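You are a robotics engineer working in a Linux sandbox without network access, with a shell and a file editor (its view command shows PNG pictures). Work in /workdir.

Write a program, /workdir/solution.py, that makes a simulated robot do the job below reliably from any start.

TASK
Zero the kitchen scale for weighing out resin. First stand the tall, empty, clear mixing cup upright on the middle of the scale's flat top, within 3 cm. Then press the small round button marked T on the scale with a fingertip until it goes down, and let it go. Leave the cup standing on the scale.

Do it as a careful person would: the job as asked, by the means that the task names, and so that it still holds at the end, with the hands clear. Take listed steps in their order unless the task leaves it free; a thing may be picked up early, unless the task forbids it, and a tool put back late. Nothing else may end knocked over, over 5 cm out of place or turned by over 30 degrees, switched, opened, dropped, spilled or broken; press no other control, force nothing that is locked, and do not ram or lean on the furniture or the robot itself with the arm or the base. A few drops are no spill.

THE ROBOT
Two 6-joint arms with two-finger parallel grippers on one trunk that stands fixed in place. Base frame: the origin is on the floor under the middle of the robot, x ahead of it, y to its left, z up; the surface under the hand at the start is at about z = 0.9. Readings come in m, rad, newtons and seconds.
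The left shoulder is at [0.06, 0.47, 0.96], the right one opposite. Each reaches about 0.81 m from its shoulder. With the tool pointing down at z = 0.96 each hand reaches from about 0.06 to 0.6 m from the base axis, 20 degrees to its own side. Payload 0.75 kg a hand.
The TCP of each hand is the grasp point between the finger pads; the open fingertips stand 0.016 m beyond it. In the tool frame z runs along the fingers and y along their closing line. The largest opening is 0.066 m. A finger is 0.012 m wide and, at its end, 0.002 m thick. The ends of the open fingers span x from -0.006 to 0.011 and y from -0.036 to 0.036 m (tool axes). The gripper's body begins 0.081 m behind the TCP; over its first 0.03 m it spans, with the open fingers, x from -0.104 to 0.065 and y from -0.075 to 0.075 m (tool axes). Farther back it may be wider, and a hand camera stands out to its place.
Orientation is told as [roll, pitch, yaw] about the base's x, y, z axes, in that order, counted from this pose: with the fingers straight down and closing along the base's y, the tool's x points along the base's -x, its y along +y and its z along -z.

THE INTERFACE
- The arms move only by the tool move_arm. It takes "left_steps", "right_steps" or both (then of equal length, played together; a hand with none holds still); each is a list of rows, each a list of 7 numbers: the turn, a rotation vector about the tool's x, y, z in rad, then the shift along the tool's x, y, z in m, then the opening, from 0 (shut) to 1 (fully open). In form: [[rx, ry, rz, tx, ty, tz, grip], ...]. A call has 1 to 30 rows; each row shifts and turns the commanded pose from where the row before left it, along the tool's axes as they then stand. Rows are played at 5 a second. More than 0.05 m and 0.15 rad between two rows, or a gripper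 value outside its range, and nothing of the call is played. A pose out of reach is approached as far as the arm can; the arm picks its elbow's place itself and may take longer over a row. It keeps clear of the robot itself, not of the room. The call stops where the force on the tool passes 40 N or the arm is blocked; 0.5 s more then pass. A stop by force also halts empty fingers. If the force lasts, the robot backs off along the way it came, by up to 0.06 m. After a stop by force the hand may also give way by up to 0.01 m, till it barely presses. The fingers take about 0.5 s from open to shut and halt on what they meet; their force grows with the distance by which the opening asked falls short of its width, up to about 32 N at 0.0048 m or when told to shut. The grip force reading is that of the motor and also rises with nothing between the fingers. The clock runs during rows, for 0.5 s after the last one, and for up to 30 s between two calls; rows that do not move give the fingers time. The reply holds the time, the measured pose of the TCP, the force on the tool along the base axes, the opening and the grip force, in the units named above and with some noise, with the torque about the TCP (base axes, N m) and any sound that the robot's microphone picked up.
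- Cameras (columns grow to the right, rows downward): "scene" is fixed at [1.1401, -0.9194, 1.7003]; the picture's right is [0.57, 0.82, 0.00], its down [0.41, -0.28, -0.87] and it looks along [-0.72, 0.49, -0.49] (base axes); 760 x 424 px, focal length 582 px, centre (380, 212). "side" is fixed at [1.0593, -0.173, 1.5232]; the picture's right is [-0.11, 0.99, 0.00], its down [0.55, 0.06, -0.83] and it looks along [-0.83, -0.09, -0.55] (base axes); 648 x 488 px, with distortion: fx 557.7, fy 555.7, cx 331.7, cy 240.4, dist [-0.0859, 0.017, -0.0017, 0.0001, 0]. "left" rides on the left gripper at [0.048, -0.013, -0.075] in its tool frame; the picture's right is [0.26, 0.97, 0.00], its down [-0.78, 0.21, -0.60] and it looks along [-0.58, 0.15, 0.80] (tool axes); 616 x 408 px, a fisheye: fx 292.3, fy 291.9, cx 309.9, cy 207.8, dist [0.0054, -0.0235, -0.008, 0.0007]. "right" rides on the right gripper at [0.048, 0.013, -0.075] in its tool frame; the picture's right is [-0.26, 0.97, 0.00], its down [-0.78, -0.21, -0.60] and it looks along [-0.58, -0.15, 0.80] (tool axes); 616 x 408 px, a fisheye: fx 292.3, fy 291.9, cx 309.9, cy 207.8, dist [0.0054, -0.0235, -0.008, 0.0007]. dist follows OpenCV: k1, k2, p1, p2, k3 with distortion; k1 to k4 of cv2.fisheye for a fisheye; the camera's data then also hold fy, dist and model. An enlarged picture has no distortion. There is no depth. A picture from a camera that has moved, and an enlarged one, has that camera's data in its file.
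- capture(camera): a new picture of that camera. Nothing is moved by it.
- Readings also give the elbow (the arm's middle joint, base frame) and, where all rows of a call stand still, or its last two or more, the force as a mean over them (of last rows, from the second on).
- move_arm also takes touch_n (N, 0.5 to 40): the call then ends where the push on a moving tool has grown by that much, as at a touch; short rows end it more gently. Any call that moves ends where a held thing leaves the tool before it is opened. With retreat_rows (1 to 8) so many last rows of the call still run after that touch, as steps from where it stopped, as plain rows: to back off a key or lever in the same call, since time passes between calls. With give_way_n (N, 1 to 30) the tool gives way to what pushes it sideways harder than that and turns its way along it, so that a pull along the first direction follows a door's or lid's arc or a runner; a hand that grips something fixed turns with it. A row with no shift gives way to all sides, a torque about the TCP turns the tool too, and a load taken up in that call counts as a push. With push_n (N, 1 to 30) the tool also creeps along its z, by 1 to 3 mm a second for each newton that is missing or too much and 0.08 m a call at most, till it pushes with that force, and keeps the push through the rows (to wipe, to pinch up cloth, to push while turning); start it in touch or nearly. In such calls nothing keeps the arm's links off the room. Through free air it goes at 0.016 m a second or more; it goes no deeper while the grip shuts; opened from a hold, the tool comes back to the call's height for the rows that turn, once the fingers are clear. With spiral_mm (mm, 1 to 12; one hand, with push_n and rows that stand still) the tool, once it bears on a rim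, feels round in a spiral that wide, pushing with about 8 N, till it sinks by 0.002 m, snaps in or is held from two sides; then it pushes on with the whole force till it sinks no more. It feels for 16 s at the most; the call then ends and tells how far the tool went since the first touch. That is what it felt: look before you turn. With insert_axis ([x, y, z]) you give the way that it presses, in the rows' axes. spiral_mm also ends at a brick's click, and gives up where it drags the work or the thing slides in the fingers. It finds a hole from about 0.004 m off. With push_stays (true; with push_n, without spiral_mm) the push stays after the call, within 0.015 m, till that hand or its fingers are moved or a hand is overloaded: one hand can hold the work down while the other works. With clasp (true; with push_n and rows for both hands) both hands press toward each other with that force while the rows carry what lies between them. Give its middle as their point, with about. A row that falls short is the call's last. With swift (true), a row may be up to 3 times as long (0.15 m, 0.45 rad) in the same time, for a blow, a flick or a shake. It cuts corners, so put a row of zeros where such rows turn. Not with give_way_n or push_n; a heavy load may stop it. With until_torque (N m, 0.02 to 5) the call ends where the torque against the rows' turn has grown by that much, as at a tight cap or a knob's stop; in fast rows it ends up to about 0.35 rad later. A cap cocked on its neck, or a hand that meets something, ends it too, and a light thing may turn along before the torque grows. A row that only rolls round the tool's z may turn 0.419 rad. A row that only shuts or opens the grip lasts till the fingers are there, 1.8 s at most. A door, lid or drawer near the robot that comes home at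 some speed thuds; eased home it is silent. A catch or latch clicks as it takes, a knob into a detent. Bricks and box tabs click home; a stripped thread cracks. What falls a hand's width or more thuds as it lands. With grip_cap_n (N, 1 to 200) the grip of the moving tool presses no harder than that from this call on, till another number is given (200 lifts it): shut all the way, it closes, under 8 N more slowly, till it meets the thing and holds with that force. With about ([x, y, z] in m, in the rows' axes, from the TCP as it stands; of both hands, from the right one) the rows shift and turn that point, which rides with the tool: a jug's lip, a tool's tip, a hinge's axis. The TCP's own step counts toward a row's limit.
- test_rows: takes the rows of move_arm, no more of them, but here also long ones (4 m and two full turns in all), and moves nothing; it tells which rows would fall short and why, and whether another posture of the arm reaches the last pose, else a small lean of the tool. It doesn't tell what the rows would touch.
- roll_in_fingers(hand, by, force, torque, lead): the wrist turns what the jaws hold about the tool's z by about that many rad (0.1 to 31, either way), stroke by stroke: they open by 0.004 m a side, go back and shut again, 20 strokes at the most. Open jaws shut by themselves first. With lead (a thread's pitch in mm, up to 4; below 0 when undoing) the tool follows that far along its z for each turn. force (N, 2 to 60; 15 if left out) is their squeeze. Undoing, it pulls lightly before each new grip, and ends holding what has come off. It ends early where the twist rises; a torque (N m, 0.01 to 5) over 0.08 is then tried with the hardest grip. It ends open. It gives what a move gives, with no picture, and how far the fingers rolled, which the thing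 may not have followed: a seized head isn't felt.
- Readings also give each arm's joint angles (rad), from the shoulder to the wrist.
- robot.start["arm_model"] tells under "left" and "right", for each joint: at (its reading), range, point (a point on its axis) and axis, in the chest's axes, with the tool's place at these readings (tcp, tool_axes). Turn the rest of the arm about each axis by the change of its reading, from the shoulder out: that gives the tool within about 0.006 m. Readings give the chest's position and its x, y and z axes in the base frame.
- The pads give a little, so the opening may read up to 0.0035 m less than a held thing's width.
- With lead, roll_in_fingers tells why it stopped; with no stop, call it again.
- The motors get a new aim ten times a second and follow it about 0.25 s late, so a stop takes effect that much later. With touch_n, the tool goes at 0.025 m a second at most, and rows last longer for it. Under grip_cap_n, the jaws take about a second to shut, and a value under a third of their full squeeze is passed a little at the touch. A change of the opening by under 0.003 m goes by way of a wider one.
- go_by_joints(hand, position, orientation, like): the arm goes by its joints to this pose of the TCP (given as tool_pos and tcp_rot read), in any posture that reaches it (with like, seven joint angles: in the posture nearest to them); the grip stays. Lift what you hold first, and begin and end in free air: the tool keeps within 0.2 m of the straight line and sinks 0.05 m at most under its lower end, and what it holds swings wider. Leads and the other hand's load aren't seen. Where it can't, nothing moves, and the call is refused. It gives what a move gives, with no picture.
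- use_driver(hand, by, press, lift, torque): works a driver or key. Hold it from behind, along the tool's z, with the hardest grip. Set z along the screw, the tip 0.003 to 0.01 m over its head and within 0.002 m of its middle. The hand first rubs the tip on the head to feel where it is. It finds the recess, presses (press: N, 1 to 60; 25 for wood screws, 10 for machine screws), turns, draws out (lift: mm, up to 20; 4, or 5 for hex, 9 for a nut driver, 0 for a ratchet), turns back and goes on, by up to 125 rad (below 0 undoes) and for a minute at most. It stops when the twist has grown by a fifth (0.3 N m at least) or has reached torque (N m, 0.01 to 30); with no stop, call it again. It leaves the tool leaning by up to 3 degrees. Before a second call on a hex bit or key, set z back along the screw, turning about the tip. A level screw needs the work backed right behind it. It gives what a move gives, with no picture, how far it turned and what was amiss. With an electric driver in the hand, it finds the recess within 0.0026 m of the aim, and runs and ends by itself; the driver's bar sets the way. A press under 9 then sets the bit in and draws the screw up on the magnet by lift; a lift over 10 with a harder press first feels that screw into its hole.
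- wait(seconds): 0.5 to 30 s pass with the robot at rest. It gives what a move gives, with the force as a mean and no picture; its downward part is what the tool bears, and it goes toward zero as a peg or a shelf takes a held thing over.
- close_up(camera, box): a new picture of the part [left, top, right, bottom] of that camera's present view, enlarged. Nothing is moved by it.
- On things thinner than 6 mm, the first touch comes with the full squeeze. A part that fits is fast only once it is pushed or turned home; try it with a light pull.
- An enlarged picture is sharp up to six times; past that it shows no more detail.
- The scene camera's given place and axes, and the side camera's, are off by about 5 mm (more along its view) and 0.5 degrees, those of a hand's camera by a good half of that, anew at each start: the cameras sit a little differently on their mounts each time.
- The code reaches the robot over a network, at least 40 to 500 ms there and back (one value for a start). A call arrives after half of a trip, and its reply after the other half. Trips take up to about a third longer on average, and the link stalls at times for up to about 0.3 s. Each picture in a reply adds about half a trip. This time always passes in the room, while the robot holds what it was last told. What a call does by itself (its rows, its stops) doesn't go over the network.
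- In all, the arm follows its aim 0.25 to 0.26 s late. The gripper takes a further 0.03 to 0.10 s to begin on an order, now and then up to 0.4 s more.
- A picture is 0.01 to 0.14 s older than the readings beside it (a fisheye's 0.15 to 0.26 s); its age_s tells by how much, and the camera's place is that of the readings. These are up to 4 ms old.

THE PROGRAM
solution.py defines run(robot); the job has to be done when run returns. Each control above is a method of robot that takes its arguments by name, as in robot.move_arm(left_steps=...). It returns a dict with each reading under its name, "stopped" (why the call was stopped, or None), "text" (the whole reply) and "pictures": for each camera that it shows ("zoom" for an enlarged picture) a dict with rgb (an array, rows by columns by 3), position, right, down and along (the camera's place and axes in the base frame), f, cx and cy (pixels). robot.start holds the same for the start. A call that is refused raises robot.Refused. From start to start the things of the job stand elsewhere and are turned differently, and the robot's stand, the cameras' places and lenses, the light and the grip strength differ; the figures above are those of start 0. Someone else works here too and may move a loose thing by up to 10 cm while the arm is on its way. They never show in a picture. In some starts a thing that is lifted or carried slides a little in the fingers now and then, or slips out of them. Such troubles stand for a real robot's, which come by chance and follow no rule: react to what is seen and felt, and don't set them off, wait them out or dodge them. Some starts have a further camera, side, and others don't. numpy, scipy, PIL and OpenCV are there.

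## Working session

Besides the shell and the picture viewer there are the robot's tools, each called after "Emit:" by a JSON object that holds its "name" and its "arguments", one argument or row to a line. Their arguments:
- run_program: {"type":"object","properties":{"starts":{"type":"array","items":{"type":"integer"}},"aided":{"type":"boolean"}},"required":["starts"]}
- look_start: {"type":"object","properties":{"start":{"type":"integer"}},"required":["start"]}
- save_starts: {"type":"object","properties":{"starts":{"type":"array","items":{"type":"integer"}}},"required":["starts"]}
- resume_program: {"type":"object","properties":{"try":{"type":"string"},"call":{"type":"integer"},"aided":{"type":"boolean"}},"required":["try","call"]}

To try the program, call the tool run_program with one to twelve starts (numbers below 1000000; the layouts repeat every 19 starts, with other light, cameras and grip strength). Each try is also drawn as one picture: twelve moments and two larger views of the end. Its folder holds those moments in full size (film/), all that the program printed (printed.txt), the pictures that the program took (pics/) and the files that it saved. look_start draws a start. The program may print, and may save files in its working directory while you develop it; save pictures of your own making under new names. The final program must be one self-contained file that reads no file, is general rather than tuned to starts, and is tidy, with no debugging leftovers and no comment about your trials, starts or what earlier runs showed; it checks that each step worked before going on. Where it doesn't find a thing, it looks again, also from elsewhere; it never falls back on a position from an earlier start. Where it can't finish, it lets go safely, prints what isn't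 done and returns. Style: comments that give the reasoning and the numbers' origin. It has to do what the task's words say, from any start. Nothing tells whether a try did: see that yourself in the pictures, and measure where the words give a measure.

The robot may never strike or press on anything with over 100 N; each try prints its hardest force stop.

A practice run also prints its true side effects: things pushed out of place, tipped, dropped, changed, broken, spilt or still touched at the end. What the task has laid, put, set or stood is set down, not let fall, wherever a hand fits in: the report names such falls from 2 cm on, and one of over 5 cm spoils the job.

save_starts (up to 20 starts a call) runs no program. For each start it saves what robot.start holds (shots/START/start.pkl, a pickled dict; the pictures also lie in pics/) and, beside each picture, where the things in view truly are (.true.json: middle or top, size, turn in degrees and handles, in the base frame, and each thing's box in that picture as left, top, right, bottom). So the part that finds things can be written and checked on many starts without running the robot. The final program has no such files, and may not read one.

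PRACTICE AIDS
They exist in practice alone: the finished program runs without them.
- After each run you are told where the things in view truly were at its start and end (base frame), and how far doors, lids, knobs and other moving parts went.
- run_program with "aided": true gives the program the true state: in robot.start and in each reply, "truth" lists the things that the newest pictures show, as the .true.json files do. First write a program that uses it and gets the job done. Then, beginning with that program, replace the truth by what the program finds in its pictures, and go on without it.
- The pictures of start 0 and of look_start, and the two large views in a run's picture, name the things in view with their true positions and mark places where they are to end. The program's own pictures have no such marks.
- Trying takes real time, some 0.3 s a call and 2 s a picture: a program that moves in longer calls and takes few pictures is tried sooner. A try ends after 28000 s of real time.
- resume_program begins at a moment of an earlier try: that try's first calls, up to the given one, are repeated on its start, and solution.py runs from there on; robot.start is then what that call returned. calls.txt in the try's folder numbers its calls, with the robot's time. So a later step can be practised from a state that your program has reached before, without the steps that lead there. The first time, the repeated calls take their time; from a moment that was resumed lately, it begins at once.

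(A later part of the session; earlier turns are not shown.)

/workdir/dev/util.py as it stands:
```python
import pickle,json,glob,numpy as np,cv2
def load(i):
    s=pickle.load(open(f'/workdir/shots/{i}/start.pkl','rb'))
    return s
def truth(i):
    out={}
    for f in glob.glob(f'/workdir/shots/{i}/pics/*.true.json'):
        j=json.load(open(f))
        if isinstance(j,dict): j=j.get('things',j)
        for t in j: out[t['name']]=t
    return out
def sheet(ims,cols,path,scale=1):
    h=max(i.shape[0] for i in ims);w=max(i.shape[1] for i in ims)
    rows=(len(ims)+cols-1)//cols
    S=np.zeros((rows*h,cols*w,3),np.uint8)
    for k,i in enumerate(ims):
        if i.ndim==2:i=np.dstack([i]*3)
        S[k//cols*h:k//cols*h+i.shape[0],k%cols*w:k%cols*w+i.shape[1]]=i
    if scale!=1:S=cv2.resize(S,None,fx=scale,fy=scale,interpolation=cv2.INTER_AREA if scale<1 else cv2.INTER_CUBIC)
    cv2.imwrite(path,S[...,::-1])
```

View /workdir/dev/a.png

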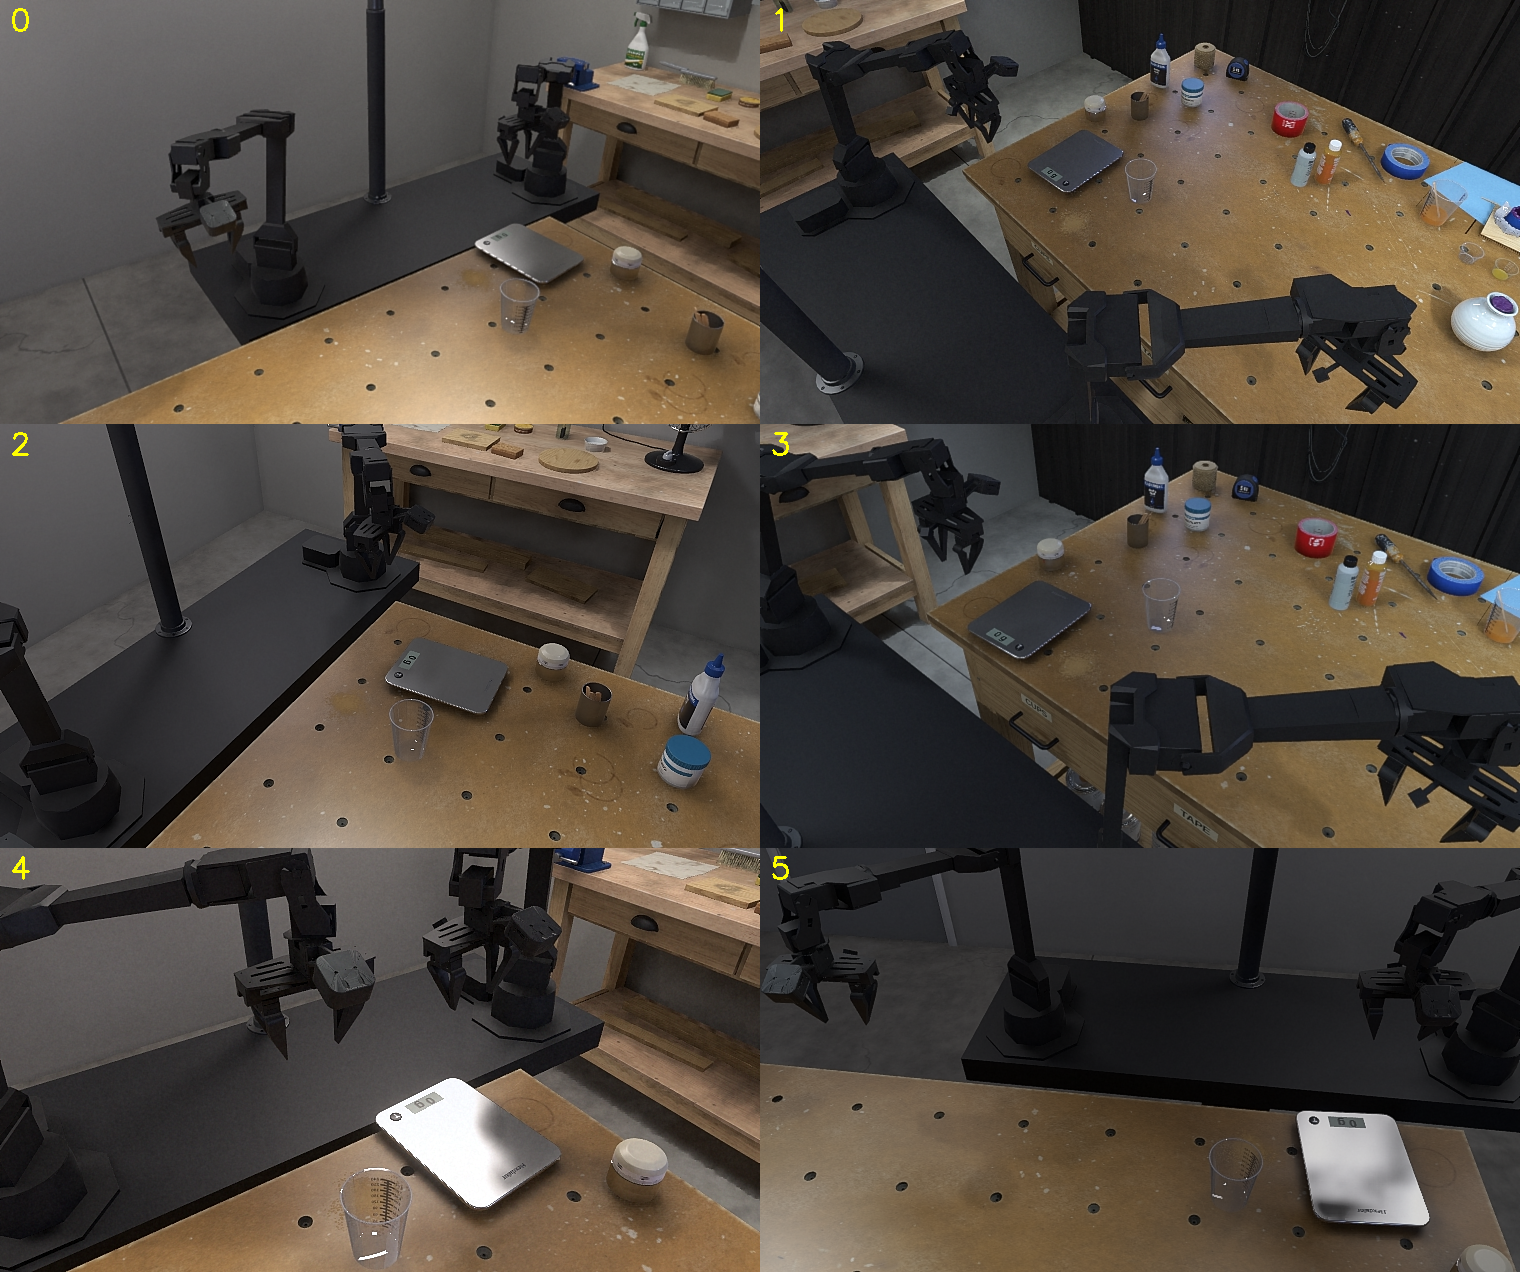

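View /workdir/dev/b.png

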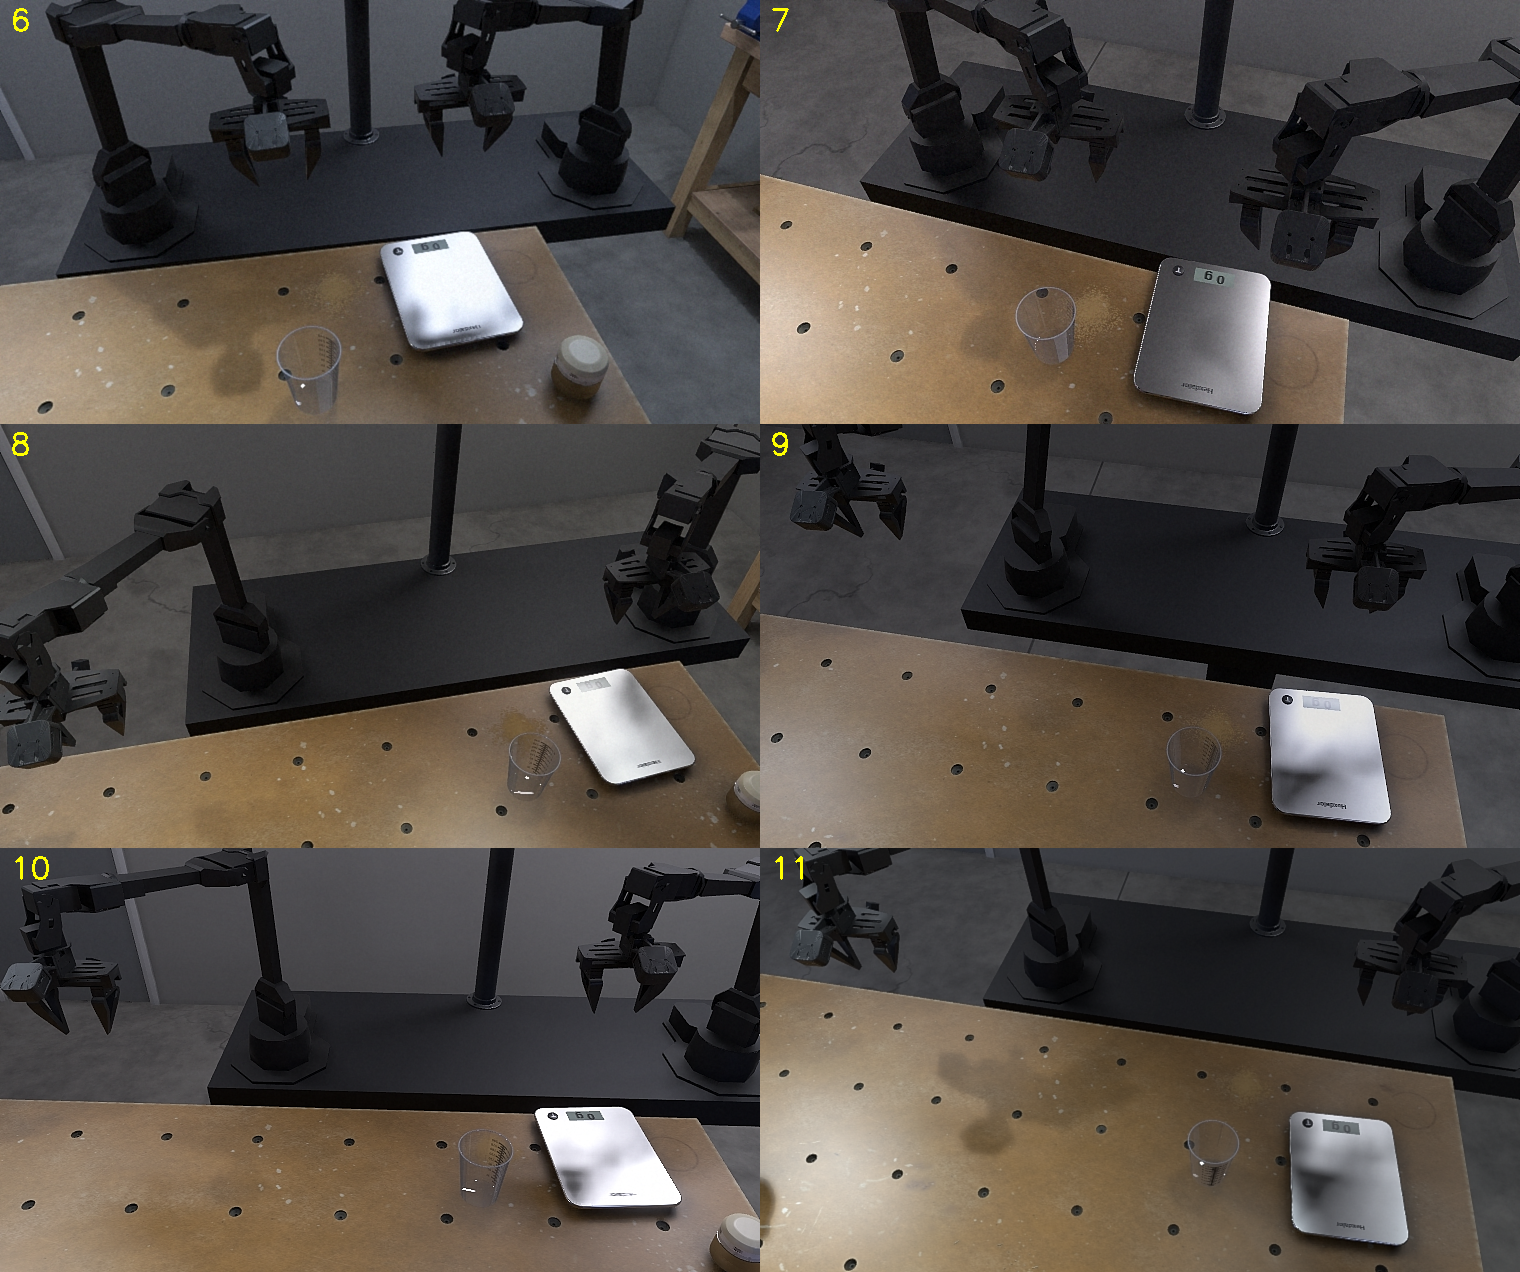

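View /workdir/dev/c.png

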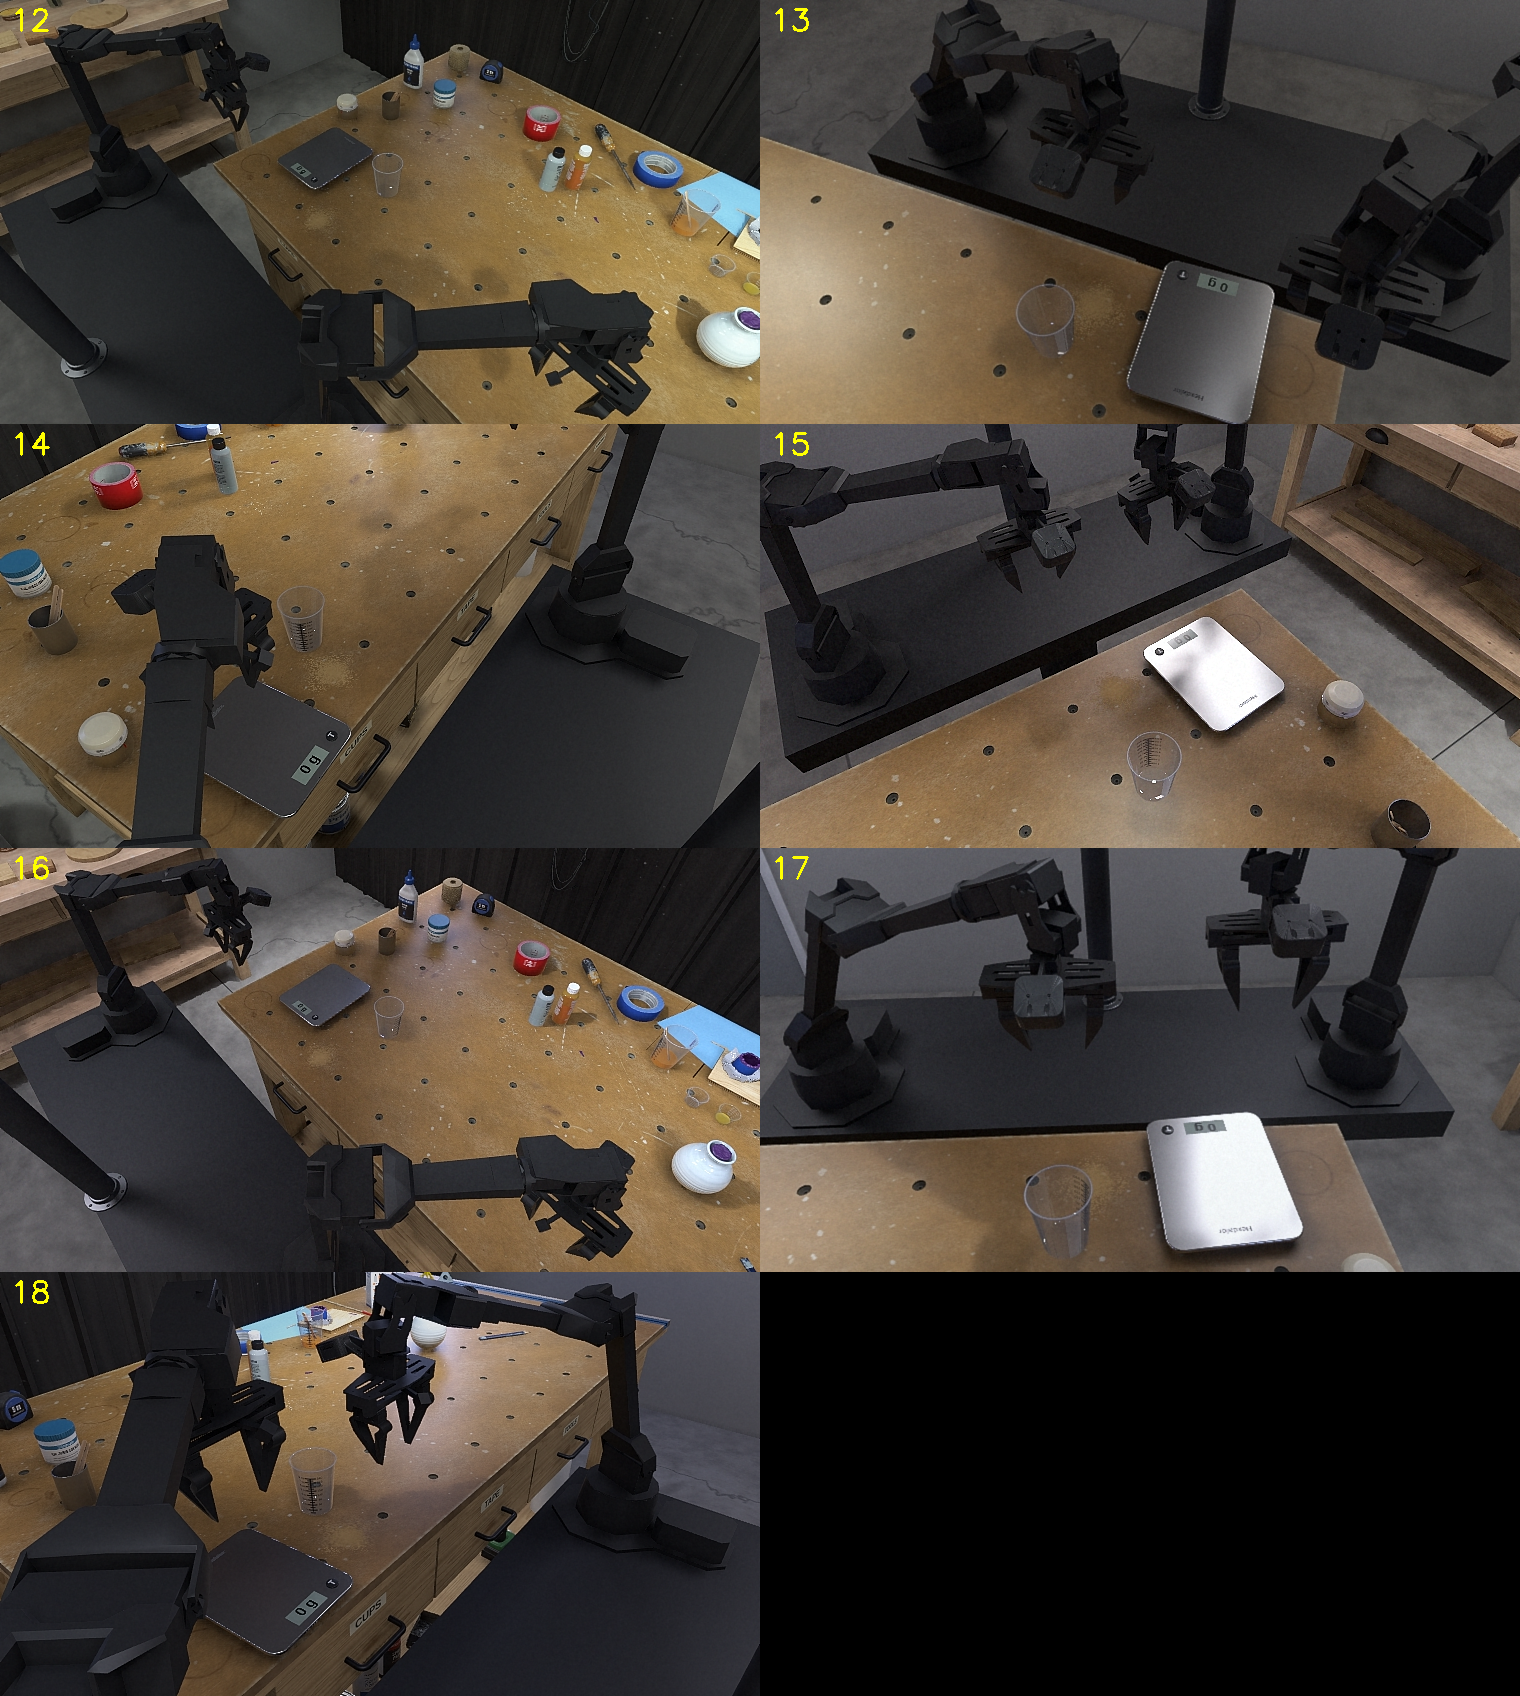

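```bash
cd /workdir/dev; python3 -c "
from util import *
for i in range(19):
    t=truth(i); print('---',i)
    for k,v in t.items():
        print('   ',k,*[f'{a}={b}' for a,b in v.items() if a not in('name','box','moves','axis','now','tilt')])
"
```

```text
--- 0
    mixing cup centre=[0.529, -0.157, 0.947] size=[0.074, 0.073, 0.095] yaw=123.0 foot_top_z=[0.9, 0.995]
    kitchen scale pan top=[0.38, 0.061, 0.918] size=[0.146, 0.14] yaw=-86.0
    kitchen scale tare button centre=[0.28, -0.001, 0.919] handles=[[0.28, -0.001, 0.921]] shut_open=[0.0, 0.002]
    kitchen scale centre=[0.362, 0.06, 0.909] size=[0.17, 0.22, 0.018] yaw=-86.0 foot_top_z=[0.9, 0.918]
    dial centre=[0.542, 0.19, 0.948] pivot=[0.542, 0.19, 0.939] shut_open=[0.0, 355.0]
    kitchen timer centre=[0.542, 0.19, 0.917] size=[0.062, 0.062, 0.034] yaw=-75.0 foot_top_z=[0.9, 0.934]
--- 1
    mixing cup centre=[0.536, -0.106, 0.947] size=[0.074, 0.073, 0.095] yaw=57.0 foot_top_z=[0.9, 0.995]
    kitchen scale pan top=[0.518, 0.111, 0.918] size=[0.146, 0.14] yaw=-86.0
    kitchen scale tare button centre=[0.418, 0.049, 0.919] handles=[[0.418, 0.049, 0.921]] shut_open=[0.0, 0.002]
    kitchen scale centre=[0.5, 0.11, 0.909] size=[0.17, 0.22, 0.018] yaw=-86.0 foot_top_z=[0.9, 0.918]
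    tools drawer centre=[0.464, -0.806, 0.746] handles=[[0.243, -0.806, 0.76]] shut_open=[0.0, 0.33]
    putty plug centre=[0.73, -0.844, 1.007] size=[0.035, 0.034, 0.026] yaw=-90.0 foot_top_z=[0.994, 1.02]
    vase centre=[0.73, -0.844, 0.96] size=[0.1, 0.098, 0.119] yaw=-90.0 foot_top_z=[0.9, 1.019]
--- 2
    mixing cup centre=[0.52, -0.104, 0.947] size=[0.074, 0.073, 0.095] yaw=-149.0 foot_top_z=[0.9, 0.995]
    kitchen scale pan top=[0.511, 0.111, 0.918] size=[0.146, 0.14] yaw=-86.0
    kitchen scale tare button centre=[0.411, 0.049, 0.919] handles=[[0.411, 0.049, 0.921]] shut_open=[0.0, 0.002]
    kitchen scale centre=[0.493, 0.11, 0.909] size=[0.17, 0.22, 0.018] yaw=-86.0 foot_top_z=[0.9, 0.918]
    tools drawer centre=[0.463, -0.806, 0.746] handles=[[0.243, -0.806, 0.76]] shut_open=[0.0, 0.33]
    dial centre=[0.673, 0.24, 0.948] pivot=[0.673, 0.24, 0.939] shut_open=[0.0, 355.0]
    kitchen timer centre=[0.673, 0.24, 0.917] size=[0.062, 0.062, 0.034] yaw=-75.0 foot_top_z=[0.9, 0.934]
    cups drawer centre=[0.464, -0.016, 0.746] handles=[[0.243, -0.016, 0.76]] shut_open=[0.0, 0.33]
    putty plug centre=[0.729, -0.845, 1.007] size=[0.035, 0.034, 0.026] yaw=-90.0 foot_top_z=[0.994, 1.02]
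    vase centre=[0.729, -0.845, 0.96] size=[0.1, 0.098, 0.119] yaw=-90.0 foot_top_z=[0.9, 1.019]
--- 3
    mixing cup centre=[0.559, -0.153, 0.947] size=[0.074, 0.073, 0.095] yaw=64.0 foot_top_z=[0.9, 0.995]
    kitchen scale pan top=[0.406, 0.061, 0.918] size=[0.146, 0.14] yaw=-86.0
    kitchen scale tare button centre=[0.306, -0.001, 0.919] handles=[[0.306, -0.001, 0.921]] shut_open=[0.0, 0.002]
    kitchen scale centre=[0.388, 0.06, 0.909] size=[0.17, 0.22, 0.018] yaw=-86.0 foot_top_z=[0.9, 0.918]
    dial centre=[0.568, 0.19, 0.948] pivot=[0.568, 0.19, 0.939] shut_open=[0.0, 355.0]
    kitchen timer centre=[0.568, 0.19, 0.917] size=[0.062, 0.062, 0.034] yaw=-75.0 foot_top_z=[0.9, 0.934]
    tools drawer centre=[0.464, -0.856, 0.746] handles=[[0.243, -0.856, 0.76]] shut_open=[0.0, 0.33]
    cups drawer centre=[0.464, -0.066, 0.746] handles=[[0.243, -0.065, 0.76]] shut_open=[0.0, 0.33]
--- 4
    mixing cup centre=[0.426, -0.14, 0.947] size=[0.074, 0.073, 0.095] yaw=-90.0 foot_top_z=[0.9, 0.995]
    kitchen scale pan top=[0.364, 0.061, 0.918] size=[0.146, 0.14] yaw=-86.0
    kitchen scale tare button centre=[0.264, -0.001, 0.919] handles=[[0.264, -0.001, 0.921]] shut_open=[0.0, 0.002]
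    kitchen scale centre=[0.346, 0.06, 0.909] size=[0.17, 0.22, 0.018] yaw=-86.0 foot_top_z=[0.9, 0.918]
    dial centre=[0.526, 0.19, 0.948] pivot=[0.526, 0.19, 0.939] shut_open=[0.0, 355.0]
    kitchen timer centre=[0.526, 0.19, 0.917] size=[0.062, 0.062, 0.034] yaw=-75.0 foot_top_z=[0.9, 0.934]
    cups drawer centre=[0.464, -0.066, 0.746] handles=[[0.243, -0.066, 0.76]] shut_open=[0.0, 0.33]
--- 5
    mixing cup centre=[0.501, -0.04, 0.947] size=[0.074, 0.073, 0.095] yaw=-90.0 foot_top_z=[0.9, 0.995]
    kitchen scale pan top=[0.439, 0.161, 0.918] size=[0.146, 0.14] yaw=-86.0
    kitchen scale tare button centre=[0.339, 0.099, 0.919] handles=[[0.339, 0.099, 0.921]] shut_open=[0.0, 0.002]
    kitchen scale centre=[0.421, 0.16, 0.909] size=[0.17, 0.22, 0.018] yaw=-86.0 foot_top_z=[0.9, 0.918]
    dial centre=[0.601, 0.29, 0.948] pivot=[0.601, 0.29, 0.939] shut_open=[0.0, 355.0]
    kitchen timer centre=[0.601, 0.29, 0.917] size=[0.062, 0.062, 0.034] yaw=-75.0 foot_top_z=[0.9, 0.934]
    tools drawer centre=[0.513, -0.756, 0.746] handles=[[0.293, -0.756, 0.76]] shut_open=[0.0, 0.33]
    putty plug centre=[0.779, -0.795, 1.007] size=[0.035, 0.034, 0.026] yaw=-90.0 foot_top_z=[0.994, 1.02]
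    cups drawer centre=[0.514, 0.034, 0.746] handles=[[0.293, 0.034, 0.76]] shut_open=[0.0, 0.33]
    vase centre=[0.779, -0.795, 0.96] size=[0.1, 0.098, 0.119] yaw=-90.0 foot_top_z=[0.9, 1.019]
--- 6
    mixing cup centre=[0.536, -0.151, 0.947] size=[0.074, 0.073, 0.095] yaw=-85.0 foot_top_z=[0.9, 0.995]
    kitchen scale pan top=[0.404, 0.061, 0.918] size=[0.146, 0.14] yaw=-86.0
    kitchen scale tare button centre=[0.304, -0.001, 0.919] handles=[[0.304, -0.001, 0.921]] shut_open=[0.0, 0.002]
    kitchen scale centre=[0.386, 0.06, 0.909] size=[0.17, 0.22, 0.018] yaw=-86.0 foot_top_z=[0.9, 0.918]
    dial centre=[0.566, 0.19, 0.948] pivot=[0.566, 0.19, 0.939] shut_open=[0.0, 355.0]
    kitchen timer centre=[0.566, 0.19, 0.917] size=[0.062, 0.062, 0.034] yaw=-75.0 foot_top_z=[0.9, 0.934]
    cups drawer centre=[0.464, -0.066, 0.746] handles=[[0.243, -0.065, 0.76]] shut_open=[0.0, 0.33]
--- 7
    mixing cup centre=[0.422, -0.09, 0.947] size=[0.074, 0.073, 0.095] yaw=-90.0 foot_top_z=[0.9, 0.995]
    kitchen scale pan top=[0.36, 0.111, 0.918] size=[0.146, 0.14] yaw=-86.0
    kitchen scale tare button centre=[0.26, 0.049, 0.919] handles=[[0.26, 0.049, 0.921]] shut_open=[0.0, 0.002]
    kitchen scale centre=[0.342, 0.11, 0.909] size=[0.17, 0.22, 0.018] yaw=-86.0 foot_top_z=[0.9, 0.918]
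    dial centre=[0.522, 0.24, 0.948] pivot=[0.522, 0.24, 0.939] shut_open=[0.0, 355.0]
    kitchen timer centre=[0.522, 0.24, 0.917] size=[0.062, 0.062, 0.034] yaw=-75.0 foot_top_z=[0.9, 0.934]
    cups drawer centre=[0.464, -0.016, 0.746] handles=[[0.243, -0.016, 0.76]] shut_open=[0.0, 0.33]
--- 8
    mixing cup centre=[0.464, -0.04, 0.947] size=[0.074, 0.073, 0.095] yaw=-90.0 foot_top_z=[0.9, 0.995]
    kitchen scale pan top=[0.402, 0.161, 0.918] size=[0.146, 0.14] yaw=-86.0
    kitchen scale tare button centre=[0.302, 0.099, 0.919] handles=[[0.302, 0.099, 0.921]] shut_open=[0.0, 0.002]
    kitchen scale centre=[0.384, 0.16, 0.909] size=[0.17, 0.22, 0.018] yaw=-86.0 foot_top_z=[0.9, 0.918]
    dial centre=[0.564, 0.29, 0.948] pivot=[0.564, 0.29, 0.939] shut_open=[0.0, 355.0]
    kitchen timer centre=[0.564, 0.29, 0.917] size=[0.062, 0.062, 0.034] yaw=-75.0 foot_top_z=[0.9, 0.934]
    putty plug centre=[0.73, -0.794, 1.007] size=[0.035, 0.034, 0.026] yaw=-90.0 foot_top_z=[0.994, 1.02]
    vase centre=[0.73, -0.794, 0.96] size=[0.1, 0.098, 0.119] yaw=-90.0 foot_top_z=[0.9, 1.019]
    cups drawer centre=[0.464, 0.034, 0.746] handles=[[0.243, 0.034, 0.76]] shut_open=[0.0, 0.33]
--- 9
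    mixing cup centre=[0.501, -0.09, 0.947] size=[0.074, 0.073, 0.095] yaw=-90.0 foot_top_z=[0.9, 0.995]
    kitchen scale pan top=[0.439, 0.111, 0.918] size=[0.146, 0.14] yaw=-86.0
    kitchen scale tare button centre=[0.339, 0.049, 0.919] handles=[[0.339, 0.049, 0.921]] shut_open=[0.0, 0.002]
    kitchen scale centre=[0.421, 0.11, 0.909] size=[0.17, 0.22, 0.018] yaw=-86.0 foot_top_z=[0.9, 0.918]
    dial centre=[0.601, 0.24, 0.948] pivot=[0.601, 0.24, 0.939] shut_open=[0.0, 355.0]
    kitchen timer centre=[0.601, 0.24, 0.917] size=[0.062, 0.062, 0.034] yaw=-75.0 foot_top_z=[0.9, 0.934]
    cups drawer centre=[0.514, -0.016, 0.746] handles=[[0.293, -0.015, 0.76]] shut_open=[0.0, 0.33]
--- 10
    mixing cup centre=[0.499, -0.09, 0.947] size=[0.074, 0.073, 0.095] yaw=-90.0 foot_top_z=[0.9, 0.995]
    kitchen scale pan top=[0.437, 0.111, 0.918] size=[0.146, 0.14] yaw=-86.0
    kitchen scale tare button centre=[0.337, 0.049, 0.919] handles=[[0.337, 0.049, 0.921]] shut_open=[0.0, 0.002]
    kitchen scale centre=[0.419, 0.11, 0.909] size=[0.17, 0.22, 0.018] yaw=-86.0 foot_top_z=[0.9, 0.918]
    dial centre=[0.599, 0.24, 0.948] pivot=[0.599, 0.24, 0.939] shut_open=[0.0, 355.0]
    tools drawer centre=[0.513, -0.806, 0.746] handles=[[0.293, -0.806, 0.76]] shut_open=[0.0, 0.33]
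    kitchen timer centre=[0.599, 0.24, 0.917] size=[0.062, 0.062, 0.034] yaw=-75.0 foot_top_z=[0.9, 0.934]
--- 11
    mixing cup centre=[0.542, -0.052, 0.947] size=[0.074, 0.073, 0.095] yaw=160.0 foot_top_z=[0.9, 0.995]
    kitchen scale pan top=[0.527, 0.161, 0.918] size=[0.146, 0.14] yaw=-86.0
    kitchen scale tare button centre=[0.427, 0.099, 0.919] handles=[[0.427, 0.099, 0.921]] shut_open=[0.0, 0.002]
    kitchen scale centre=[0.509, 0.16, 0.909] size=[0.17, 0.22, 0.018] yaw=-86.0 foot_top_z=[0.9, 0.918]
    putty plug centre=[0.73, -0.794, 1.007] size=[0.035, 0.034, 0.026] yaw=-90.0 foot_top_z=[0.994, 1.02]
    vase centre=[0.73, -0.794, 0.96] size=[0.1, 0.098, 0.119] yaw=-90.0 foot_top_z=[0.9, 1.019]
    cups drawer centre=[0.464, 0.034, 0.746] handles=[[0.243, 0.034, 0.76]] shut_open=[0.0, 0.33]
    dial centre=[0.689, 0.29, 0.948] pivot=[0.689, 0.29, 0.939] shut_open=[0.0, 355.0]
    kitchen timer centre=[0.689, 0.29, 0.917] size=[0.062, 0.062, 0.034] yaw=-75.0 foot_top_z=[0.9, 0.934]
    carpenter pencil centre=[0.599, -1.008, 0.904] size=[0.17, 0.014, 0.007] yaw=-122.0 foot_top_z=[0.9, 0.907]
--- 12
    mixing cup centre=[0.55, -0.092, 0.947] size=[0.074, 0.073, 0.095] yaw=112.0 foot_top_z=[0.9, 0.995]
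    kitchen scale pan top=[0.521, 0.111, 0.918] size=[0.146, 0.14] yaw=-86.0
    kitchen scale tare button centre=[0.421, 0.049, 0.919] handles=[[0.421, 0.049, 0.921]] shut_open=[0.0, 0.002]
    kitchen scale centre=[0.503, 0.11, 0.909] size=[0.17, 0.22, 0.018] yaw=-86.0 foot_top_z=[0.9, 0.918]
    tools drawer centre=[0.463, -0.806, 0.746] handles=[[0.243, -0.806, 0.76]] shut_open=[0.0, 0.33]
    dial centre=[0.683, 0.24, 0.948] pivot=[0.683, 0.24, 0.939] shut_open=[0.0, 355.0]
    putty plug centre=[0.729, -0.845, 1.007] size=[0.035, 0.034, 0.026] yaw=-90.0 foot_top_z=[0.994, 1.02]
    kitchen timer centre=[0.683, 0.24, 0.917] size=[0.062, 0.062, 0.034] yaw=-75.0 foot_top_z=[0.9, 0.934]
    vase centre=[0.729, -0.845, 0.96] size=[0.1, 0.098, 0.119] yaw=-90.0 foot_top_z=[0.9, 1.019]
    cups drawer centre=[0.464, -0.016, 0.746] handles=[[0.243, -0.016, 0.76]] shut_open=[0.0, 0.33]
--- 13
    mixing cup centre=[0.429, -0.04, 0.947] size=[0.074, 0.073, 0.095] yaw=-90.0 foot_top_z=[0.9, 0.995]
    kitchen scale pan top=[0.367, 0.161, 0.918] size=[0.146, 0.14] yaw=-86.0
    kitchen scale tare button centre=[0.267, 0.099, 0.919] handles=[[0.267, 0.099, 0.921]] shut_open=[0.0, 0.002]
    dial centre=[0.529, 0.29, 0.948] pivot=[0.529, 0.29, 0.939] shut_open=[0.0, 355.0]
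    kitchen scale centre=[0.349, 0.16, 0.909] size=[0.17, 0.22, 0.018] yaw=-86.0 foot_top_z=[0.9, 0.918]
    kitchen timer centre=[0.529, 0.29, 0.917] size=[0.062, 0.062, 0.034] yaw=-75.0 foot_top_z=[0.9, 0.934]
    cups drawer centre=[0.464, 0.034, 0.746] handles=[[0.243, 0.034, 0.76]] shut_open=[0.0, 0.33]
    stirring stick centre=[0.768, 0.189, 0.955] size=[0.114, 0.01, 0.002] yaw=-95.0 foot_top_z=[0.904, 1.005]
--- 14
    mixing cup centre=[0.433, -0.09, 0.947] size=[0.074, 0.073, 0.095] yaw=-90.0 foot_top_z=[0.9, 0.995]
    kitchen scale pan top=[0.371, 0.111, 0.918] size=[0.146, 0.14] yaw=-86.0
    kitchen scale tare button centre=[0.271, 0.049, 0.919] handles=[[0.271, 0.049, 0.921]] shut_open=[0.0, 0.002]
    kitchen scale centre=[0.353, 0.11, 0.909] size=[0.17, 0.22, 0.018] yaw=-86.0 foot_top_z=[0.9, 0.918]
    dial centre=[0.533, 0.24, 0.948] pivot=[0.533, 0.24, 0.939] shut_open=[0.0, 355.0]
    kitchen timer centre=[0.533, 0.24, 0.917] size=[0.062, 0.062, 0.034] yaw=-75.0 foot_top_z=[0.9, 0.934]
    tools drawer centre=[0.463, -0.806, 0.746] handles=[[0.243, -0.806, 0.76]] shut_open=[0.0, 0.33]
    putty plug centre=[0.729, -0.845, 1.007] size=[0.035, 0.034, 0.026] yaw=-90.0 foot_top_z=[0.994, 1.02]
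    vase centre=[0.729, -0.845, 0.96] size=[0.1, 0.098, 0.119] yaw=-90.0 foot_top_z=[0.9, 1.019]
    cups drawer centre=[0.464, -0.016, 0.746] handles=[[0.243, -0.016, 0.76]] shut_open=[0.0, 0.33]
--- 15
    mixing cup centre=[0.585, -0.097, 0.947] size=[0.074, 0.073, 0.095] yaw=-54.0 foot_top_z=[0.9, 0.995]
    kitchen scale pan top=[0.479, 0.111, 0.918] size=[0.146, 0.14] yaw=-86.0
    kitchen scale tare button centre=[0.379, 0.049, 0.919] handles=[[0.379, 0.049, 0.921]] shut_open=[0.0, 0.002]
    kitchen scale centre=[0.461, 0.11, 0.909] size=[0.17, 0.22, 0.018] yaw=-86.0 foot_top_z=[0.9, 0.918]
    dial centre=[0.641, 0.24, 0.948] pivot=[0.641, 0.24, 0.939] shut_open=[0.0, 355.0]
    kitchen timer centre=[0.641, 0.24, 0.917] size=[0.062, 0.062, 0.034] yaw=-75.0 foot_top_z=[0.9, 0.934]
    cups drawer centre=[0.514, -0.016, 0.746] handles=[[0.293, -0.016, 0.76]] shut_open=[0.0, 0.33]
--- 16
    mixing cup centre=[0.544, -0.111, 0.947] size=[0.074, 0.073, 0.095] yaw=68.0 foot_top_z=[0.9, 0.995]
    kitchen scale pan top=[0.52, 0.111, 0.918] size=[0.146, 0.14] yaw=-86.0
    kitchen scale tare button centre=[0.42, 0.049, 0.919] handles=[[0.42, 0.049, 0.921]] shut_open=[0.0, 0.002]
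    kitchen scale centre=[0.502, 0.11, 0.909] size=[0.17, 0.22, 0.018] yaw=-86.0 foot_top_z=[0.9, 0.918]
    tools drawer centre=[0.463, -0.806, 0.746] handles=[[0.243, -0.806, 0.76]] shut_open=[0.0, 0.33]
    dial centre=[0.682, 0.24, 0.948] pivot=[0.682, 0.24, 0.939] shut_open=[0.0, 355.0]
    putty plug centre=[0.729, -0.845, 1.007] size=[0.035, 0.034, 0.026] yaw=-90.0 foot_top_z=[0.994, 1.02]
    kitchen timer centre=[0.682, 0.24, 0.917] size=[0.062, 0.062, 0.034] yaw=-75.0 foot_top_z=[0.9, 0.934]
    vase centre=[0.729, -0.845, 0.96] size=[0.1, 0.098, 0.119] yaw=-90.0 foot_top_z=[0.9, 1.019]
--- 17
    mixing cup centre=[0.44, -0.04, 0.947] size=[0.074, 0.073, 0.095] yaw=-90.0 foot_top_z=[0.9, 0.995]
    kitchen scale pan top=[0.378, 0.161, 0.918] size=[0.146, 0.14] yaw=-86.0
    kitchen scale tare button centre=[0.278, 0.099, 0.919] handles=[[0.278, 0.099, 0.921]] shut_open=[0.0, 0.002]
    kitchen scale centre=[0.36, 0.16, 0.909] size=[0.17, 0.22, 0.018] yaw=-86.0 foot_top_z=[0.9, 0.918]
    dial centre=[0.54, 0.29, 0.948] pivot=[0.54, 0.29, 0.939] shut_open=[0.0, 355.0]
    kitchen timer centre=[0.54, 0.29, 0.917] size=[0.062, 0.062, 0.034] yaw=-75.0 foot_top_z=[0.9, 0.934]
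    cups drawer centre=[0.464, 0.034, 0.746] handles=[[0.243, 0.034, 0.76]] shut_open=[0.0, 0.33]
--- 18
    mixing cup centre=[0.45, -0.09, 0.947] size=[0.074, 0.073, 0.095] yaw=-90.0 foot_top_z=[0.9, 0.995]
    kitchen scale pan top=[0.388, 0.111, 0.918] size=[0.146, 0.14] yaw=-86.0
    kitchen scale tare button centre=[0.288, 0.049, 0.919] handles=[[0.288, 0.049, 0.921]] shut_open=[0.0, 0.002]
    kitchen scale centre=[0.37, 0.11, 0.909] size=[0.17, 0.22, 0.018] yaw=-86.0 foot_top_z=[0.9, 0.918]
    dial centre=[0.55, 0.24, 0.948] pivot=[0.55, 0.24, 0.939] shut_open=[0.0, 355.0]
    kitchen timer centre=[0.55, 0.24, 0.917] size=[0.062, 0.062, 0.034] yaw=-75.0 foot_top_z=[0.9, 0.934]
    cups drawer centre=[0.464, -0.016, 0.746] handles=[[0.243, -0.016, 0.76]] shut_open=[0.0, 0.33]
```

```bash
cd /workdir/dev; python3 -c "
from util import *
for c in ['side','left','right']:
  ims=[]
  for i in range(19):
    s=load(i); im=s['pictures'][c]['rgb'].copy(); cv2.putText(im,str(i),(10,30),0,1,(255,255,0),2); ims.append(im)
    p=s['pictures'][c]
    if c!='right':print(i,c,im.shape,p['position'],p['f'],p['cx'],p['cy'],p.get('dist'))
  sheet(ims,4,c+'.png',0.75)
"
```

```text
0 side (488, 648, 3) [ 1.0593 -0.173   1.5232] 557.7 331.7 240.4 [-0.0859  0.017  -0.0017  0.0001  0.    ]
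1 side (488, 648, 3) [ 0.9767 -0.4909  1.75  ] 488.2 331.7 240.4 [-0.0859  0.017  -0.0017  0.0001  0.    ]
2 side (488, 648, 3) [0.8647 0.1989 1.7172] 568.1 331.7 240.4 [-0.0859  0.017  -0.0017  0.0001  0.    ]
3 side (488, 648, 3) [ 0.967  -0.1022  1.7051] 537.3 331.7 240.4 [-0.0859  0.017  -0.0017  0.0001  0.    ]
4 side (488, 648, 3) [0.5784 0.5114 1.4527] 609.5 331.7 240.4 [-0.0859  0.017  -0.0017  0.0001  0.    ]
5 side (488, 648, 3) [-0.1543 -0.8459  2.0963] 609.5 331.7 240.4 [-0.0859  0.017  -0.0017  0.0001  0.    ]
6 side (488, 648, 3) [ 0.8345 -0.7495  1.7506] 609.5 331.7 240.4 [-0.0859  0.017  -0.0017  0.0001  0.    ]
7 side (488, 648, 3) [0.7612 0.8007 1.6285] 609.5 331.7 240.4 [-0.0859  0.017  -0.0017  0.0001  0.    ]
8 side (488, 648, 3) [ 0.7078 -0.895   1.5256] 578.9 331.7 240.4 [-0.0859  0.017  -0.0017  0.0001  0.    ]
9 side (488, 648, 3) [-0.0115 -0.7409  1.7312] 468.8 331.7 240.4 [-0.0859  0.017  -0.0017  0.0001  0.    ]
10 side (488, 648, 3) [-0.2772  0.267   1.5615] 609.5 331.7 240.4 [-0.0859  0.017  -0.0017  0.0001  0.    ]
11 side (488, 648, 3) [ 0.9221 -0.9321  2.0033] 609.5 331.7 240.4 [-0.0859  0.017  -0.0017  0.0001  0.    ]
12 side (488, 648, 3) [0.9713 0.4193 1.9843] 609.5 331.7 240.4 [-0.0859  0.017  -0.0017  0.0001  0.    ]
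13 side (488, 648, 3) [-0.2994  0.4572  1.9621] 609.5 331.7 240.4 [-0.0859  0.017  -0.0017  0.0001  0.    ]
14 side (488, 648, 3) [ 0.9222 -0.5163  1.6481] 491.9 331.7 240.4 [-0.0859  0.017  -0.0017  0.0001  0.    ]
15 side (488, 648, 3) [0.2842 0.4808 1.6776] 609.5 331.7 240.4 [-0.0859  0.017  -0.0017  0.0001  0.    ]
16 side (488, 648, 3) [1.029  0.0376 1.6734] 521.7 331.7 240.4 [-0.0859  0.017  -0.0017  0.0001  0.    ]
17 side (488, 648, 3) [ 0.8542 -0.6191  1.6448] 609.5 331.7 240.4 [-0.0859  0.017  -0.0017  0.0001  0.    ]
18 side (488, 648, 3) [0.7182 0.4314 1.4896] 609.5 331.7 240.4 [-0.0859  0.017  -0.0017  0.0001  0.    ]
0 left (408, 616, 3) [0.2183 0.101  1.1943] 292.3 309.9 207.8 [ 0.0054 -0.0235 -0.008   0.0007]
1 left (408, 616, 3) [0.2174 0.1049 1.2048] 292.3 309.9 207.8 [ 0.0054 -0.0235 -0.008   0.0007]
2 left (408, 616, 3) [0.2632 0.1576 1.1688] 292.3 309.9 207.8 [ 0.0054 -0.0235 -0.008   0.0007]
3 left (408, 616, 3) [0.2231 0.0902 1.1684] 292.3 309.9 207.8 [ 0.0054 -0.0235 -0.008   0.0007]
4 left (408, 616, 3) [0.2205 0.0974 1.1682] 292.3 309.9 207.8 [ 0.0054 -0.0235 -0.008   0.0007]
5 left (408, 616, 3) [0.2521 0.1753 1.1689] 292.3 309.9 207.8 [ 0.0054 -0.0235 -0.008   0.0007]
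6 left (408, 616, 3) [0.2247 0.0853 1.1684] 292.3 309.9 207.8 [ 0.0054 -0.0235 -0.008   0.0007]
7 left (408, 616, 3) [0.2571 0.1681 1.1694] 292.3 309.9 207.8 [ 0.0054 -0.0235 -0.008   0.0007]
8 left (408, 616, 3) [0.2552 0.1716 1.17  ] 292.3 309.9 207.8 [ 0.0054 -0.0235 -0.008   0.0007]
9 left (408, 616, 3) [0.2242 0.0884 1.1686] 292.3 309.9 207.8 [ 0.0054 -0.0235 -0.008   0.0007]
10 left (408, 616, 3) [0.2127 0.1146 1.1692] 292.3 309.9 207.8 [ 0.0054 -0.0235 -0.008   0.0007]
11 left (408, 616, 3) [0.2564 0.1694 1.1695] 292.3 309.9 207.8 [ 0.0054 -0.0235 -0.008   0.0007]
12 left (408, 616, 3) [0.2557 0.1693 1.1698] 292.3 309.9 207.8 [ 0.0054 -0.0235 -0.008   0.0007]
13 left (408, 616, 3) [0.3142 0.2884 1.1697] 292.3 309.9 207.8 [ 0.0054 -0.0235 -0.008   0.0007]
14 left (408, 616, 3) [0.2614 0.1605 1.1968] 292.3 309.9 207.8 [ 0.0054 -0.0235 -0.008   0.0007]
15 left (408, 616, 3) [0.2116 0.1159 1.1685] 292.3 309.9 207.8 [ 0.0054 -0.0235 -0.008   0.0007]
16 left (408, 616, 3) [0.2579 0.165  1.1895] 292.3 309.9 207.8 [ 0.0054 -0.0235 -0.008   0.0007]
17 left (408, 616, 3) [0.2305 0.2057 1.2146] 292.3 309.9 207.8 [ 0.0054 -0.0235 -0.008   0.0007]
18 left (408, 616, 3) [0.263  0.158  1.2046] 292.3 309.9 207.8 [ 0.0054 -0.0235 -0.008   0.0007]
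```

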